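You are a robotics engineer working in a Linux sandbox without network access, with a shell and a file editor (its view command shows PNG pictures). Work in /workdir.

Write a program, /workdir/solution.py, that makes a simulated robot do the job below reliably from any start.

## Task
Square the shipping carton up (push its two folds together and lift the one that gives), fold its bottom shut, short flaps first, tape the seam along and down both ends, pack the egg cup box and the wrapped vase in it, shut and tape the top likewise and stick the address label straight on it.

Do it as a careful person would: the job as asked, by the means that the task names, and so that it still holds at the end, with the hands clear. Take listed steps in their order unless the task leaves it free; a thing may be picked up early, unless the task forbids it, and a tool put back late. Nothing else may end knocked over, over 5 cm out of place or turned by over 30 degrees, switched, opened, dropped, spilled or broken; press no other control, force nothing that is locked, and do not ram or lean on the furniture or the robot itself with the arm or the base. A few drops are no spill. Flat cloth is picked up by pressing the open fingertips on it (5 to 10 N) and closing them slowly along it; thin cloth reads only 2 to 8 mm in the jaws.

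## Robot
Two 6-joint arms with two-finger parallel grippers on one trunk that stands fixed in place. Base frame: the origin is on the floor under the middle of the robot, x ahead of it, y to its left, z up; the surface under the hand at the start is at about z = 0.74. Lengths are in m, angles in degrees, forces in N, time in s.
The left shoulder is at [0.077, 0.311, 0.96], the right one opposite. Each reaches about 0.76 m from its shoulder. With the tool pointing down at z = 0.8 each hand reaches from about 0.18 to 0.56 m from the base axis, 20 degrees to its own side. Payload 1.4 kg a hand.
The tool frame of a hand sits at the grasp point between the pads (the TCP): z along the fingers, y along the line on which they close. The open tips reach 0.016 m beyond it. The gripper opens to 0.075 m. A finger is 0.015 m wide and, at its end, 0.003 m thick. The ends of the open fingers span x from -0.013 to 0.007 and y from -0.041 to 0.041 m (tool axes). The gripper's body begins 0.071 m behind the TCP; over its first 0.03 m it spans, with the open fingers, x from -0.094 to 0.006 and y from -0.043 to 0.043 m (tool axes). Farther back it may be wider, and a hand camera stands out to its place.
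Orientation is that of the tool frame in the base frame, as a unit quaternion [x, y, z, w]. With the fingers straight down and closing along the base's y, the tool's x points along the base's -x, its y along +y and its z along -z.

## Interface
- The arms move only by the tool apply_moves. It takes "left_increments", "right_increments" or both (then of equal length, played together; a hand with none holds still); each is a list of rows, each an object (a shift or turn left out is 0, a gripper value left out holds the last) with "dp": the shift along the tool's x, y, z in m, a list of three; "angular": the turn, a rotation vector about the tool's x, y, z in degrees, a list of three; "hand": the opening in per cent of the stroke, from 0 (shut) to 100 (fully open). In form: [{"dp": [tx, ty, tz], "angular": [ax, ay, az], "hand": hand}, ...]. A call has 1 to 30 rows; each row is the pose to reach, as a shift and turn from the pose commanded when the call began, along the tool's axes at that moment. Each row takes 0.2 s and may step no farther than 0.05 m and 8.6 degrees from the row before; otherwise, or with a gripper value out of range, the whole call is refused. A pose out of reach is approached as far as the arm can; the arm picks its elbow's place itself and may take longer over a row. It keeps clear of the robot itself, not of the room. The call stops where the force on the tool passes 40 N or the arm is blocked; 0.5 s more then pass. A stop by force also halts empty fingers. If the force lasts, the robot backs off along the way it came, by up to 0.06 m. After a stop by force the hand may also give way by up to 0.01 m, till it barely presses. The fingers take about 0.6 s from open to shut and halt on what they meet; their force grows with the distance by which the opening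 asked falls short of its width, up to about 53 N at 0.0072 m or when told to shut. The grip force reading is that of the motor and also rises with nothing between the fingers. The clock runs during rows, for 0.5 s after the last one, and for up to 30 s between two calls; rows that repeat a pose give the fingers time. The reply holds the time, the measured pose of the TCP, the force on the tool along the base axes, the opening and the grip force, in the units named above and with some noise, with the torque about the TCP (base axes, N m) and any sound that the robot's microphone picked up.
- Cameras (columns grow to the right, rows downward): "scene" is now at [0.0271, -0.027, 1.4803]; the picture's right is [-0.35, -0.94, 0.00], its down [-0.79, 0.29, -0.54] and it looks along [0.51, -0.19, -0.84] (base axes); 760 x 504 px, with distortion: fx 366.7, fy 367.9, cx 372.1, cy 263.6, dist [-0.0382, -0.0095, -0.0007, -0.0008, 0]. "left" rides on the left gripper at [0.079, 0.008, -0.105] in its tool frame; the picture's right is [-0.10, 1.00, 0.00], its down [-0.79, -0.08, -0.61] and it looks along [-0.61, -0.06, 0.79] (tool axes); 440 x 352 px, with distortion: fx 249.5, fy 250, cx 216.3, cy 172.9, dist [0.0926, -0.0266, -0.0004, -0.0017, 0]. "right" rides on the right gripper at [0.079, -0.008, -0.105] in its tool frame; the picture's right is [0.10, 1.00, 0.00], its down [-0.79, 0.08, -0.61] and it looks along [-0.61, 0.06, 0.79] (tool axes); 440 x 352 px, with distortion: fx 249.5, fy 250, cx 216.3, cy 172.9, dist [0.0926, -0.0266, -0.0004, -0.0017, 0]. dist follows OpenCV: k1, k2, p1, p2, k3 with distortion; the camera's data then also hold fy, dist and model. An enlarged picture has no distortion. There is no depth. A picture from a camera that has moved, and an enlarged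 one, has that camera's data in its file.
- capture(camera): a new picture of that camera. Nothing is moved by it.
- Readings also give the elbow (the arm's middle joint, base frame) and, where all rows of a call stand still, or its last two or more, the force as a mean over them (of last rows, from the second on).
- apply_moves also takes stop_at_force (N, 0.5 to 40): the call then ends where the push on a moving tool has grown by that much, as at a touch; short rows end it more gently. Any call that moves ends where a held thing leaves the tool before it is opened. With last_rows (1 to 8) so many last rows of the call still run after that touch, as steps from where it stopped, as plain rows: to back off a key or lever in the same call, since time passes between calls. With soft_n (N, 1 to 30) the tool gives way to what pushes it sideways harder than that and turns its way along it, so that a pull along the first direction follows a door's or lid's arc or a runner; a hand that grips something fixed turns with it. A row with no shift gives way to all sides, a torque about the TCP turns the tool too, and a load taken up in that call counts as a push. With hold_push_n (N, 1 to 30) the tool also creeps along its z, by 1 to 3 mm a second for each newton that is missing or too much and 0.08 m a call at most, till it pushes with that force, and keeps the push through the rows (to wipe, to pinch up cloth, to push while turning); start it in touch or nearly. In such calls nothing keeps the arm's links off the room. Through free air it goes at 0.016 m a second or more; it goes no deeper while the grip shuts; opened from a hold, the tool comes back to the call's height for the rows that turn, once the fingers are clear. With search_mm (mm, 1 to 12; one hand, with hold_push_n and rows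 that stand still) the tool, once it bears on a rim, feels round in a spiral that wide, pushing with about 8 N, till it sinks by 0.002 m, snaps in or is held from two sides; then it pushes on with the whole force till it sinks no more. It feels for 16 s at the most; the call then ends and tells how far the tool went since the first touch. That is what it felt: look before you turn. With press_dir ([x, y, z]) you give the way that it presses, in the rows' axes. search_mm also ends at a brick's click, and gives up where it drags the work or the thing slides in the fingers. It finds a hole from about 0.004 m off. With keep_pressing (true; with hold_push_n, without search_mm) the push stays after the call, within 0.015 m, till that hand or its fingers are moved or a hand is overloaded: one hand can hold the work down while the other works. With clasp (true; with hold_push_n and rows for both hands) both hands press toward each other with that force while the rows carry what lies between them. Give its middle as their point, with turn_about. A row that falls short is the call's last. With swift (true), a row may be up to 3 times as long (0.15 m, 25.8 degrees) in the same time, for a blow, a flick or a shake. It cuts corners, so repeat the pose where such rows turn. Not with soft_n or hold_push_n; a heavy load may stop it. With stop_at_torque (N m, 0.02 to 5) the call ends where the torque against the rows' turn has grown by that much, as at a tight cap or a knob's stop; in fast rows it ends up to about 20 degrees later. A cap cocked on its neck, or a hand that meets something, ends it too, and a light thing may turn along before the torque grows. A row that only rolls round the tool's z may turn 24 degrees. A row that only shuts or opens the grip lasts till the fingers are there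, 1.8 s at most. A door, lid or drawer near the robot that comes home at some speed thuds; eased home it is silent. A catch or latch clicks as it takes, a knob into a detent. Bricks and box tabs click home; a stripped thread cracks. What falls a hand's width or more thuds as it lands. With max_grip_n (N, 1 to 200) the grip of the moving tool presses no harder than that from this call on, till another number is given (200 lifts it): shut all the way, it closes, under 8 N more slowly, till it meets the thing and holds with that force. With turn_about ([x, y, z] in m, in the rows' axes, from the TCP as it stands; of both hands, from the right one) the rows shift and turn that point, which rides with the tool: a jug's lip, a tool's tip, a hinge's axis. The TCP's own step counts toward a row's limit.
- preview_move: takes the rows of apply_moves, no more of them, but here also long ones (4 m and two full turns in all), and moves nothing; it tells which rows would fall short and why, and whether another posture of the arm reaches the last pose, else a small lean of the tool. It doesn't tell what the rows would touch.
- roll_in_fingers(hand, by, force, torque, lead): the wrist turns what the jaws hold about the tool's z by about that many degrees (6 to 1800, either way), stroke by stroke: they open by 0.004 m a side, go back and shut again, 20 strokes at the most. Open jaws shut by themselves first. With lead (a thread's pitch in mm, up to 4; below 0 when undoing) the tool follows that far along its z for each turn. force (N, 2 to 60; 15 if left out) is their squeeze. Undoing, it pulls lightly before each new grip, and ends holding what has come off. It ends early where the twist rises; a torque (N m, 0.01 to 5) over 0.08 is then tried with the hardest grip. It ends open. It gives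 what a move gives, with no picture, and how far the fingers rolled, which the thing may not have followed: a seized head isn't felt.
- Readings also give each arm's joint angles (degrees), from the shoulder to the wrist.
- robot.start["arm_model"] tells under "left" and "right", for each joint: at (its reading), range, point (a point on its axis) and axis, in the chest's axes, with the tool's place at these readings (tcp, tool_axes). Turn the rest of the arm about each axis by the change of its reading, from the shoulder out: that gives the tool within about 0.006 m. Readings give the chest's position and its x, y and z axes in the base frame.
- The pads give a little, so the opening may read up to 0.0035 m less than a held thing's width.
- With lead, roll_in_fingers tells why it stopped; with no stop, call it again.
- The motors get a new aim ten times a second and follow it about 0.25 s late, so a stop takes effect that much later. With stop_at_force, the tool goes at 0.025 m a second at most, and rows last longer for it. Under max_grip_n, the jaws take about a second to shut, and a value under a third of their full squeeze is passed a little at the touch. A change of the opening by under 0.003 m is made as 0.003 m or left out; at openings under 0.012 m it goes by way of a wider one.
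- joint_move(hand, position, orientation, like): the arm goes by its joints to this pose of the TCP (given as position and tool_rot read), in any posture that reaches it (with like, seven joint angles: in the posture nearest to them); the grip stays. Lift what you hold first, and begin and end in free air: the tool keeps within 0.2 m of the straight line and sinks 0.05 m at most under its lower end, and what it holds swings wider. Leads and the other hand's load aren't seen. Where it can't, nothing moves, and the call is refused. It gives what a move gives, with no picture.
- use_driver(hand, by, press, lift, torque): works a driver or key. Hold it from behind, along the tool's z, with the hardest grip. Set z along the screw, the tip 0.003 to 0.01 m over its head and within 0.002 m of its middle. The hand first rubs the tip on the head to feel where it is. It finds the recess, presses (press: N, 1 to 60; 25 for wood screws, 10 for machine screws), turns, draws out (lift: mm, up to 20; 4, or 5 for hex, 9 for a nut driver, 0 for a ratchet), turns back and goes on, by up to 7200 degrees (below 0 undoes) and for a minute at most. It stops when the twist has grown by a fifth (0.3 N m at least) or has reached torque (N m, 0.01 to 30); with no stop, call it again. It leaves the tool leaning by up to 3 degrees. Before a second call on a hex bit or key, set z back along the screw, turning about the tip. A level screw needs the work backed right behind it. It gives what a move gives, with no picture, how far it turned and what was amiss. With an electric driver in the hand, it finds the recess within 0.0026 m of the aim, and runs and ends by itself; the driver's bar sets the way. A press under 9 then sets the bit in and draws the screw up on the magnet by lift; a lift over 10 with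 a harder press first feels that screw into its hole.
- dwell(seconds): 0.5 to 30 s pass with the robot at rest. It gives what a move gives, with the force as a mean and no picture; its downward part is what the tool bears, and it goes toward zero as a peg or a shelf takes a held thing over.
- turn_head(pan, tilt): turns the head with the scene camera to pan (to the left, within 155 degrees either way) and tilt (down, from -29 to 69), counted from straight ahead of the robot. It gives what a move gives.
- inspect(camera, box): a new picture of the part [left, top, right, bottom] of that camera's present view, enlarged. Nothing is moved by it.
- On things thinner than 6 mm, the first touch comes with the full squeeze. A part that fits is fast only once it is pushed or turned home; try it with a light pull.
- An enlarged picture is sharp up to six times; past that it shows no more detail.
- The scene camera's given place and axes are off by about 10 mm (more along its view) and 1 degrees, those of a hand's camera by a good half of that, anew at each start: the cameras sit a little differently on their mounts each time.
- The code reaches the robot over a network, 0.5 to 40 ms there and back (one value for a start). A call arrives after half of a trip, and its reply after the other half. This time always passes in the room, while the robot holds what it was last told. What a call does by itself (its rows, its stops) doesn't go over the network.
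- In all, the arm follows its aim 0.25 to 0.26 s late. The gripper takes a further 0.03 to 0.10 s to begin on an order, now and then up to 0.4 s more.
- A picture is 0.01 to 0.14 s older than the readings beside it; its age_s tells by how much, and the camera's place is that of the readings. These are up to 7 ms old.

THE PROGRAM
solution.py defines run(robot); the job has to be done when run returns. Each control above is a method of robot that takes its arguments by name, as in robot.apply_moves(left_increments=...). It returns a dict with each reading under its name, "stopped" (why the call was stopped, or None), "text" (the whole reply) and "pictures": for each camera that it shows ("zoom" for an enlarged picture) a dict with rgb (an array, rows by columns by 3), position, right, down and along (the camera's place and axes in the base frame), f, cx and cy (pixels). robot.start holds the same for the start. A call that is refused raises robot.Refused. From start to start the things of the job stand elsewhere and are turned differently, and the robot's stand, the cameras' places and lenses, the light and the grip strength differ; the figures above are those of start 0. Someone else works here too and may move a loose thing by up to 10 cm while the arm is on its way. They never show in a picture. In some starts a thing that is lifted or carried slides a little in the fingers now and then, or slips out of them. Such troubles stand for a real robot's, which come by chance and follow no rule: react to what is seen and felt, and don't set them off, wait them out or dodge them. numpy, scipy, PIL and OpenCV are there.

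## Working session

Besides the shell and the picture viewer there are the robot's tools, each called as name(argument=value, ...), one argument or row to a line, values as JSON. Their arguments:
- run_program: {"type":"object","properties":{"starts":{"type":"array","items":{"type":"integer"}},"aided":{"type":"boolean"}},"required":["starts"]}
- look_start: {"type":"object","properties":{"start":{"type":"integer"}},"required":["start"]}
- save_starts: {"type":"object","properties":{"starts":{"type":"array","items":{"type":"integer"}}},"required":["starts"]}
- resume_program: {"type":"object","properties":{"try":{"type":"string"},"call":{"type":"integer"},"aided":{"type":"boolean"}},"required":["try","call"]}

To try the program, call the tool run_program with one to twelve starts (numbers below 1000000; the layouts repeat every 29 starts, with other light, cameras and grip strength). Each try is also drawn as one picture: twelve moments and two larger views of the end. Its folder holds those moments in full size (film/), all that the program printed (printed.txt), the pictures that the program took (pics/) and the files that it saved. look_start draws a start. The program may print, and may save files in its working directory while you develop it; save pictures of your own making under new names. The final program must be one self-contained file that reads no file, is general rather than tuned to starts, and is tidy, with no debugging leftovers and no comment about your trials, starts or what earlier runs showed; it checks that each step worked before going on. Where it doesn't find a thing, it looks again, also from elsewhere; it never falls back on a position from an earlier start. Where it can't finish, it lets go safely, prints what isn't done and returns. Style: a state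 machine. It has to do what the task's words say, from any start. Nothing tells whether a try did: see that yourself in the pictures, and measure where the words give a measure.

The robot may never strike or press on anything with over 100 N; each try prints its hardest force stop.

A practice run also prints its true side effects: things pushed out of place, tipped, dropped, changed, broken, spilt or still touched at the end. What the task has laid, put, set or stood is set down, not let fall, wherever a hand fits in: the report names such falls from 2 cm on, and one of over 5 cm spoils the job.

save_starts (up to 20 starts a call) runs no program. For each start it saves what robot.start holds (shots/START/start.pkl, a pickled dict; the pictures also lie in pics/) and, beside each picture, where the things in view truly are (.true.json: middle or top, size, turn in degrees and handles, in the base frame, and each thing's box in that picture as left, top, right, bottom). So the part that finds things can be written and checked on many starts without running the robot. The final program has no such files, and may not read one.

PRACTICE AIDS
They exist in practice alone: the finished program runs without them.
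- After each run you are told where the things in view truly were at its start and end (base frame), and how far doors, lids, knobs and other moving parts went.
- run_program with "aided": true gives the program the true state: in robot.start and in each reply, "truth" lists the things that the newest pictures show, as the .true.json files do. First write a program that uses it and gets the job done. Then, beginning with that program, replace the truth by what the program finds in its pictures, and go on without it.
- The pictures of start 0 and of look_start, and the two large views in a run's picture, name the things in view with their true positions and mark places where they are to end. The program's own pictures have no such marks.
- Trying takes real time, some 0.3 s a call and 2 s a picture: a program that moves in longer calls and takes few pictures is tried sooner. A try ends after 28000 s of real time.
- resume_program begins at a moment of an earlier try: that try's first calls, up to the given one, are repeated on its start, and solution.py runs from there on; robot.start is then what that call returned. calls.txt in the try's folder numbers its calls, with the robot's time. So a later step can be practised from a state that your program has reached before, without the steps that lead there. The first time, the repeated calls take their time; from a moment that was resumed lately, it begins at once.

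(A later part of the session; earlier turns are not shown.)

View /workdir/runs/109_start0/film.png

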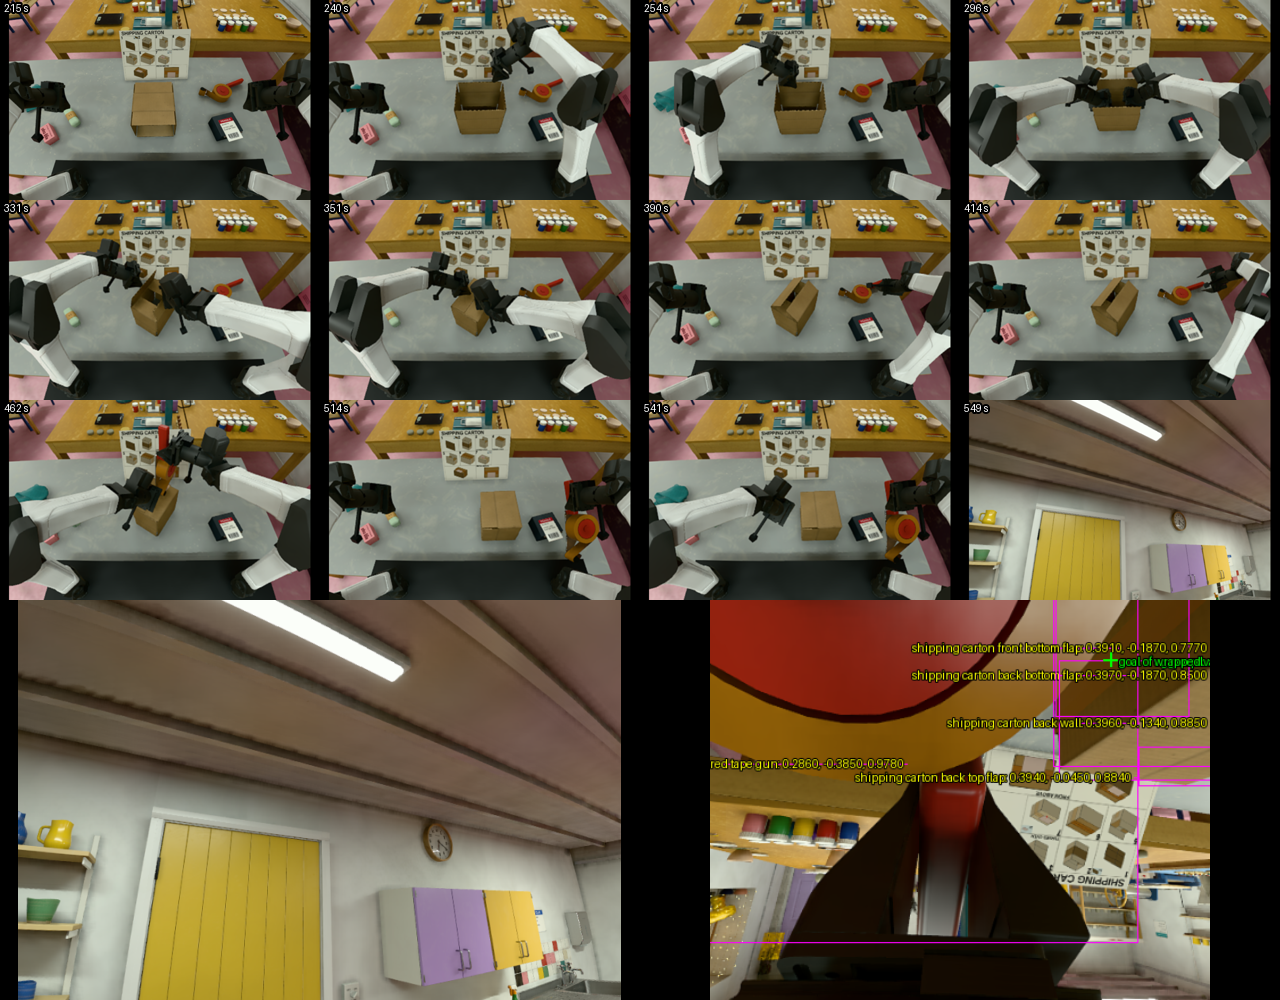

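```bash
cd /workdir; wc -l dev/src/*.py
```

```text
   98 dev/src/10_geometry.py
  196 dev/src/20_arm.py
  210 dev/src/30_rig.py
  164 dev/src/40_vision.py
  149 dev/src/45_things.py
  308 dev/src/48_eyes.py
  167 dev/src/50_wares.py
  180 dev/src/55_square.py
  127 dev/src/60_flaps.py
  216 dev/src/70_tape.py
   81 dev/src/80_label.py
  223 dev/src/90_job.py
 2119 total
```

```bash
cd /workdir; cat dev/src/10_geometry.py dev/src/20_arm.py dev/src/30_rig.py
```

```text
"""Square up, tape, pack and label a shipping carton with two arms.

The file holds, in this order: geometry, a model of the soft arms, the layer that moves them,
vision (shapes fitted to colour outlines), the handling skills and the state machine of the job.
Lengths are in metres, angles in degrees, forces in newtons, all in the robot's base frame.
"""
import collections
import enum
import itertools
import re

import cv2
import numpy as np
from scipy.optimize import least_squares, minimize
from scipy.spatial.transform import Rotation

X, Y, Z = np.eye(3)
TABLE = 0.74


class Trouble(Exception):
    """A step did not go as planned."""


# ------------------------------------------------------------------------------------ geometry

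def sin(angle):
    return np.sin(np.radians(angle))


def cos(angle):
    return np.cos(np.radians(angle))


def atan2(y, x):
    return np.degrees(np.arctan2(y, x))


def wrap(angle, period=360):
    return (angle + period / 2) % period - period / 2


def norm(vector):
    return float(np.linalg.norm(vector))


def unit(vector):
    return np.asarray(vector, float) / norm(vector)


def heading(yaw):
    """The level unit vector at this yaw."""
    return np.array([cos(yaw), sin(yaw), 0.0])


def yaw_of(vector):
    return atan2(vector[1], vector[0])


def at_height(point, z):
    return np.array([point[0], point[1], z])


def rot(axis, angle):
    x, y, z = unit(axis)
    cross = np.array([[0, -z, y], [z, 0, -x], [-y, x, 0]])
    return np.eye(3) + sin(angle) * cross + (1 - cos(angle)) * cross @ cross


def rotvec(matrix):
    return Rotation.from_matrix(matrix).as_rotvec(degrees=True)


def turned(vector):
    return Rotation.from_rotvec(vector, degrees=True).as_matrix()


def angle_between(first, second):
    return norm(rotvec(first @ second.T))


def frame(z, x=None, y=None):
    """Axes with this z, and with x or y as near as can be to the one given."""
    z = unit(z)
    if x is None:
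        x = np.cross(y, z)
    x = unit(x - z * (z @ x))
    return np.column_stack([x, np.cross(z, x), z])


FORWARD = frame(X, x=-Z)


def aim(yaw, pitch, roll=0):
    """Tool axes pointing along yaw and down by pitch; without roll the jaws are level."""
    return rot(Z, yaw) @ rot(Y, pitch) @ rot(X, roll) @ FORWARD


# ---------------------------------------------------------------------------------------- arms

TCP = np.zeros(3)
TIP = np.array([0, 0, 0.016])
OPEN = 0.075


class Arm:
    """Kinematics and give of one arm, and what it was last told.

    Joints: base yaw, shoulder, elbow, wrist pitch, wrist yaw, roll.  They are springs with
    friction, so the pose sent leads the pose wanted by the deflection that the wanted push, the
    load and the friction need, plus a bias learnt from the readings.
    """

    UPPER, FORE, FORE_OFFSET, WRIST, TOOL, TOOL_OFFSET, SHOULDER = (
        0.264, 0.245, 0.06, 0.074, 0.1664, 0.044, 0.02)
    STIFFNESS = np.radians([80, 80, 80, 10, 10, 10.0])
    FRICTION = np.array([0.2, 1.0, 0.7, 0.8, 0.75, 0.75])

    def __init__(self, name):
        self.name = name
        self.side = 1 if name == "left" else -1
        self.base = self.read_base = np.array([0.06, 0.3 * self.side, 0.96])
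        self.offsets = np.zeros(6)
        inward, outward = 100, 140
        self.low = np.array([-(inward if self.side > 0 else outward), -88, 21, -88, -88, -118.0])
        self.high = np.array([outward if self.side > 0 else inward, 118, 175, 88, 88, 118.0])
        self.weight, self.weight_at, self.adrift = 0.0, TCP, False

    def read(self, reply):
        self.posture = j = reply[f"{self.name}_joint angles"]
        side = self.side
        self.reading = (np.array(reply[f"{self.name}_position"]),
                        np.array([-side * j[0], j[1], j[3], j[4], side * (j[5] - 90), -side * j[6]]))
        self.joints = self.reading[1] + self.offsets
        self.position, self.axes = self.true_pose(self.reading)
        self.width = reply[f"{self.name}_width"]

    def read_pose(self, q):
        """The tool's pose as the robot reckons it from these joint readings."""
        position, axes = self.pose_at(q)
        return position - self.base + self.read_base, axes

    def true_pose(self, reading):
        position, q = reading
        true_position, axes = self.pose_at(q + self.offsets)
        return position + true_position - self.read_pose(q)[0], axes

    def calibrate(self, offsets, error):
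        """Set how far the joints are off their readings, and the TCP when it points down."""
        q = np.array([-8 * self.side, 30, 85, 65, 0, 0])
        self.offsets = offsets
        self.base = self.read_base + error + self.pose_at(q)[0] - self.pose_at(q + offsets)[0]

    def stay(self):
        """Want the pose that the tool has, and no push."""
        self.wanted = self.pose_at(self.joints)
        self.wrench, self.drag, self.bias = np.zeros((3, 6))
        self.joints_before, self.leaves_from, self.short_move = self.joints, None, False

    def increments(self, rows):
        """Rows of joint angles and openings in the form that the robot takes."""
        position, axes = self.read_pose(self.sent)
        steps = []
        for q, width in rows:
            pose = self.read_pose(q)
            steps.append({"dp": (axes.T @ (pose[0] - position)).tolist(),
                          "angular": rotvec(axes.T @ pose[1]).tolist()})
            if width is not None:
                steps[-1]["hand"] = float(np.clip(100 * width / OPEN, 0, 100))
        return steps

    def relax(self):
        """Forget the bias that was learnt in touch with something."""
        self.bias = np.zeros(6)

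    def at(self, point):
        """Where a point of the tool is."""
        return self.position + self.axes @ point

    def aimed(self, point=TCP):
        """Where a point of the tool is wanted."""
        return self.wanted[0] + self.wanted[1] @ point

    def lag(self, point=TCP):
        return self.aimed(point) - self.at(point)

    def chain(self, q):
        """The tool's pose, a point on each joint's axis, and these axes."""
        axes = rot(Z, q[0])
        across, shoulder = axes[:, 1], self.base + self.SHOULDER * axes[:, 0]
        axes = axes @ rot(Y, q[1])
        elbow = shoulder + self.UPPER * axes[:, 2]
        axes = axes @ rot(Y, q[2] - 90)
        wrist = elbow + axes @ [self.FORE, 0, self.FORE_OFFSET]
        axes = axes @ rot(Y, q[3])
        hand, up = wrist + self.WRIST * axes[:, 0], axes[:, 2]
        axes = axes @ rot(Z, q[4]) @ rot(X, q[5])
        pose = hand + axes @ [self.TOOL, 0, -self.TOOL_OFFSET], axes @ FORWARD
        return (pose, np.array([self.base, shoulder, elbow, wrist, hand, hand]),
                np.array([Z, across, across, across, up, axes[:, 0]]))

    def pose_at(self, q):
        return self.chain(q)[0]

    def solve(self, position, axes):
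        """The joint angles of a tool pose, or None beyond the arm's length."""
        hand = position - self.TOOL * axes[:, 2] - self.TOOL_OFFSET * axes[:, 0] - self.base
        base_yaw = yaw_of(hand)
        _, y, z = (rot(Z, -base_yaw) @ axes).T
        wrist_yaw = atan2(z[1], np.hypot(z[0], z[2]))
        pitch = wrap(atan2(-z[2], z[0]) - 60) + 60
        y = rot(Z, -wrist_yaw) @ rot(Y, -pitch) @ y
        out = norm(hand[:2]) - self.SHOULDER - self.WRIST * cos(pitch)
        up = hand[2] + self.WRIST * sin(pitch)
        fore = np.hypot(self.FORE, self.FORE_OFFSET)
        bend = (out ** 2 + up ** 2 - self.UPPER ** 2 - fore ** 2) / (2 * self.UPPER * fore)
        if abs(bend) > 1:
            return None
        bend = np.degrees(np.arccos(bend))
        shoulder = atan2(out, up) - atan2(fore * sin(bend), self.UPPER + fore * cos(bend))
        elbow = bend + atan2(self.FORE_OFFSET, self.FORE)
        return np.array([base_yaw, shoulder, elbow, pitch + 90 - shoulder - elbow, wrist_yaw,
                         atan2(y[2], y[1])])

    def joints_for(self, position, axes):
        q = self.solve(position, axes)
        if q is None:
            raise Trouble(f"the {self.name} hand cannot reach {np.round(position, 2)}")
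        return q

    def room(self, point, axes, at=TCP):
        """How far the joints are from their limits and the trunk with this tool point there."""
        q = self.solve(point - axes @ at, axes)
        if q is None:
            return -90
        q = q - self.offsets
        return min((q - self.low).min(), (self.high - q).min(), q[2] - 26,
                   max(69 + self.side * q[0], 35 - q[1]))

    def first_in_reach(self, goals, room=5):
        for goal in goals:
            if self.room(goal.point, goal.axes, goal.at) >= room:
                return goal
        raise Trouble(f"the {self.name} hand cannot reach {np.round(goal.point, 2)}")

    def torques(self, q, wrench):
        (position, _), points, axes = self.chain(q)
        return np.cross(axes, position - points) @ wrench[:3] + axes @ wrench[3:]

    def deflection(self, q, wrench):
        """How far the joints give under the load and under this push of the tool."""
        lift = self.weight * Z
        load = np.r_[lift, np.cross(self.pose_at(q)[1] @ self.weight_at, lift)]
        return self.torques(q, wrench + load) / self.STIFFNESS

    def learn(self, bearing=False, gain=0.8):
        """Split what the joints trail into friction and bias.

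        While the tool is bearing on something, nothing is learnt along its push.
        """
        q = self.joints
        lag = self.sent + self.offsets - q - self.deflection(q, self.wrench)
        step = q - self.joints_before
        if not self.short_move:
            step = np.where(np.abs(self.drag) > 0.99, self.drag, 0)
        moving = gain * (lag - self.FRICTION * np.sign(step) - self.bias)
        stuck = np.clip(self.bias, lag - self.FRICTION, lag + self.FRICTION) - self.bias
        change = np.where(np.abs(step) > 0.3, moving, stuck)
        if bearing and self.wrench.any():
            torques = self.torques(q, self.wrench)
            give = torques / self.STIFFNESS
            along = give * (torques @ change) / (torques @ give)
            change, lag = change - along, lag - along
        self.bias = self.bias + change
        self.drag = np.clip((lag - self.bias) / self.FRICTION, -1, 1)
        self.joints_before, self.leaves_from, self.short_move = q, q, True

    def links(self):
        """The light-coloured links as (end, end, radius)."""
        _, (_, shoulder, elbow, wrist, hand, _), _ = self.chain(self.joints)
        return [(shoulder, elbow, 0.07), (elbow, wrist, 0.075), (wrist, hand, 0.05)]


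class Goal:
    """Where a point of the tool goes, the tool's axes and opening there, and its push.

    Whatever is None stays as it is.
    """

    def __init__(self, point=None, axes=None, width=None, push=(0, 0, 0), at=TCP):
        self.point, self.axes, self.width, self.at = point, axes, width, np.asarray(at, float)
        self.push = None if push is None else np.asarray(push, float)


# -------------------------------------------------------------------------------------- motion

class Rig:
    """Moves both arms along legs; a leg is a dict that gives some arms a Goal each."""

    ROW_TIME, ROWS, ROW_SHIFT, ROW_TURN, ROW_FORCE = 0.2, 30, 0.046, 8, 4
    ASTRAY = 0.075

    def __init__(self, robot):
        self.robot = robot
        self.left, self.right = self.arms = Arm("left"), Arm("right")
        self.sounds = ""
        for arm in self.arms:
            arm.read(robot.start)
            arm.sent = arm.reading[1]
            arm.stay()

    def call(self, name, **arguments):
        try:
            reply = getattr(self.robot, name)(**arguments)
        except self.robot.Refused as refusal:
            raise Trouble(f"{name} was refused: {refusal}") from refusal
        if "left_position" in reply:
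            for arm in self.arms:
                arm.read(reply)
        self.sounds += "".join(line for line in reply.get("text", "").splitlines() if "heard" in line)
        return reply

    def heard(self, sound):
        """Whether this sound came since the last time of asking."""
        sounds, self.sounds = self.sounds, ""
        return sound in sounds

    def wait(self, seconds):
        self.call("dwell", seconds=seconds)

    def move(self, *legs, speed=0.15, turn=35, by_joints=False, **options):
        """Play the legs one after the other, in straight lines or by the joints."""
        arms = [arm for arm in self.arms if any(arm in leg for leg in legs)]
        rows = {arm: [] for arm in arms}
        plan = {arm: (arm.wanted, arm.wrench) for arm in arms}
        for leg in legs:
            paths = {arm: Path(arm, *plan[arm], leg.get(arm, Goal(push=None)), by_joints)
                     for arm in arms}
            count = max(path.rows_needed(speed, turn) for path in paths.values())
            for arm, path in paths.items():
                rows[arm] += [path.row(i / count) for i in range(1, count + 1)]
                plan[arm] = path.end, path.wrenches[1]
        commands = {arm: self._lead(arm, rows[arm]) for arm in arms}
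        for arm in arms:
            arm.wanted, arm.wrench = plan[arm]
        self._send(self._spread(commands), options)
        for arm in arms:
            if norm(arm.lag()) > self.ASTRAY:
                raise Trouble(f"the {arm.name} hand is held off its way")

    @staticmethod
    def _lead(arm, rows):
        """The joint angles to send so that the soft joints come to those wanted."""
        last = arm.joints_for(*arm.wanted) if arm.leaves_from is None else arm.leaves_from
        arm.leaves_from, commands = None, []
        for q, wrench, width in rows:
            arm.drag, last = np.clip(arm.drag + (q - last) / 0.4, -1, 1), q
            led = q + arm.deflection(q, wrench) + arm.FRICTION * arm.drag + arm.bias
            commands.append((np.clip(led - arm.offsets, arm.low + 1, arm.high - 1), width))
        return commands

    def _spread(self, commands):
        """The commands with more rows put in where a step is too long."""
        last = {arm: arm.sent for arm in commands}
        spread = {arm: [] for arm in commands}
        for row in zip(*commands.values()):
            parts = 1
            for arm, (q, _) in zip(commands, row):
                start, end = arm.pose_at(last[arm]), arm.pose_at(q)
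                parts = max(parts, int(np.ceil(max(norm(end[0] - start[0]) / self.ROW_SHIFT,
                                                   angle_between(start[1], end[1]) / self.ROW_TURN))))
            for arm, (q, width) in zip(commands, row):
                spread[arm] += [(part, width) for part in np.linspace(last[arm], q, parts + 1)[1:]]
                last[arm] = q
        return spread

    def _send(self, commands, options):
        """Send the commands, so many rows a call.

        Empty fingers that were astride something also count as having lost it; they go on.
        """
        while any(commands.values()):
            increments = {f"{arm.name}_increments": arm.increments(rows[:self.ROWS])
                          for arm, rows in commands.items()}
            for arm, rows in commands.items():
                arm.joints_before, arm.short_move = arm.joints, len(rows) <= 6
                arm.sent = rows[:self.ROWS][-1][0]
            stopped = self.call("apply_moves", **increments, **options)["stopped"]
            if not stopped:
                commands = {arm: rows[self.ROWS:] for arm, rows in commands.items()}
                continue
            for arm in self.arms:
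                arm.sent, arm.adrift = arm.reading[1], True
            lost = re.search(r"row (\d+).*held thing left", stopped)
            if not lost or any(arm.weight for arm in commands):
                for arm in self.arms:
                    arm.stay()
                raise Trouble(f"the move was stopped: {stopped}")
            commands = self._spread({arm: rows[int(lost[1]) - 1:] for arm, rows in commands.items()})

    def go(self, arm, *goal, speed=0.15, turn=35, **more):
        """Move one arm in a straight line."""
        self.move({arm: Goal(*goal, **more)}, speed=speed, turn=turn)

    def fly(self, *legs):
        """Move briskly through free air, by the joints."""
        self.move(*legs, speed=0.22, turn=40, by_joints=True)

    def jaws(self, arm, width, force=200):
        self.move({arm: Goal(width=width, push=None)}, max_grip_n=force)

    def settle(self, *arms, within=0.003):
        """Take up what the arms are still off their goals."""
        for _ in range(3):
            off = [arm for arm in arms
                   if norm(arm.lag()) > within or angle_between(arm.wanted[1], arm.axes) > 1.5]
            if not off:
                return
            for arm in off:
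                arm.learn()
            self.move({arm: Goal(push=None) for arm in off})

    def track(self, *legs, tries=1, within=0.005, bearing=False, **pace):
        """Play the legs one call each, learning from each call what the joints trail."""
        for leg in legs:
            for _ in range(tries):
                for arm in leg:
                    arm.learn(bearing)
                self.move(leg, **pace)
                if all(norm(arm.lag(goal.at)) < within for arm, goal in leg.items()):
                    break

    def relax(self):
        for arm in self.arms:
            arm.relax()

    def rest(self, *arms):
        """Bring these hands (or both) up beside the work."""
        self.relax()
        self.fly({arm: Goal([0.33, 0.36 * arm.side, 1.0], aim(-10 * arm.side, 55))
                  for arm in arms or self.arms})
        for arm in arms or self.arms:
            self.anchor(arm)

    def anchor(self, arm):
        """After a stop, what the arm was last told is known only roughly: tell it anew."""
        if arm.adrift:
            position, axes = arm.read_pose(arm.sent)
            position = position + arm.reading[0] - arm.read_pose(arm.reading[1])[0]
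            self.call("joint_move", hand=arm.name, position=position.tolist(), like=list(arm.posture),
                      orientation=Rotation.from_matrix(axes).as_quat().tolist())
            arm.adrift = False

    def aside(self, *arms):
        """Swing these hands (or both) out of the head's view."""
        self.fly({arm: Goal([0.21, 0.56 * arm.side, 1.0], aim(60 * arm.side, 55))
                  for arm in arms or self.arms})

    def withdraw(self, *arms):
        """Stop pushing, back these hands off from wherever they are and rest them."""
        for arm in arms:
            arm.stay()
        for back, up in ((0.0, 0.0), (0.03, 0.01), (0.02, 0.08), (0.02, 0.08)):
            for arm in arms:
                point = arm.aimed() - back * arm.wanted[1][:, 2] + up * Z
                if point[2] < 1.08 and arm.room(point, arm.wanted[1]) > 0:
                    self.go(arm, point, speed=0.08)
        self.rest(*arms)


class Path:
    """One arm's part of a leg."""

    def __init__(self, arm, start, wrench, goal, by_joints):
        self.arm, self.start, self.goal, self.by_joints = arm, start, goal, by_joints
        axes = start[1] if goal.axes is None else goal.axes
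        begin = start[0] + start[1] @ goal.at
        self.points = begin, begin if goal.point is None else np.asarray(goal.point, float)
        self.end = self.points[1] - axes @ goal.at, axes
        self.joints = arm.joints_for(*start), arm.joints_for(*self.end)
        self.turn = rotvec(axes @ start[1].T)
        self.wrenches = wrench, (wrench if goal.push is None
                                 else np.r_[goal.push, np.cross(axes @ goal.at, goal.push)])

    def rows_needed(self, speed, turn):
        shift = max(norm(self.end[0] - self.start[0]), norm(self.points[1] - self.points[0]))
        angle = max(norm(self.turn), self.by_joints * np.abs(self.joints[1] - self.joints[0]).max())
        force = np.abs(self.wrenches[1] - self.wrenches[0])[:3].max()
        rows = max(shift / speed / Rig.ROW_TIME, angle / turn / Rig.ROW_TIME, force / Rig.ROW_FORCE)
        return max(1, int(np.ceil(rows - 1e-6)))

    def row(self, part):
        """Joint angles, wrench and opening this far along."""
        def between(ends):
            return ends[0] + (ends[1] - ends[0]) * part

        if self.by_joints:
            q = between(self.joints)
        else:
            axes = turned(self.turn * part) @ self.start[1]
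            q = self.arm.joints_for(between(self.points) - axes @ self.goal.at, axes)
        return q, between(self.wrenches), self.goal.width
```

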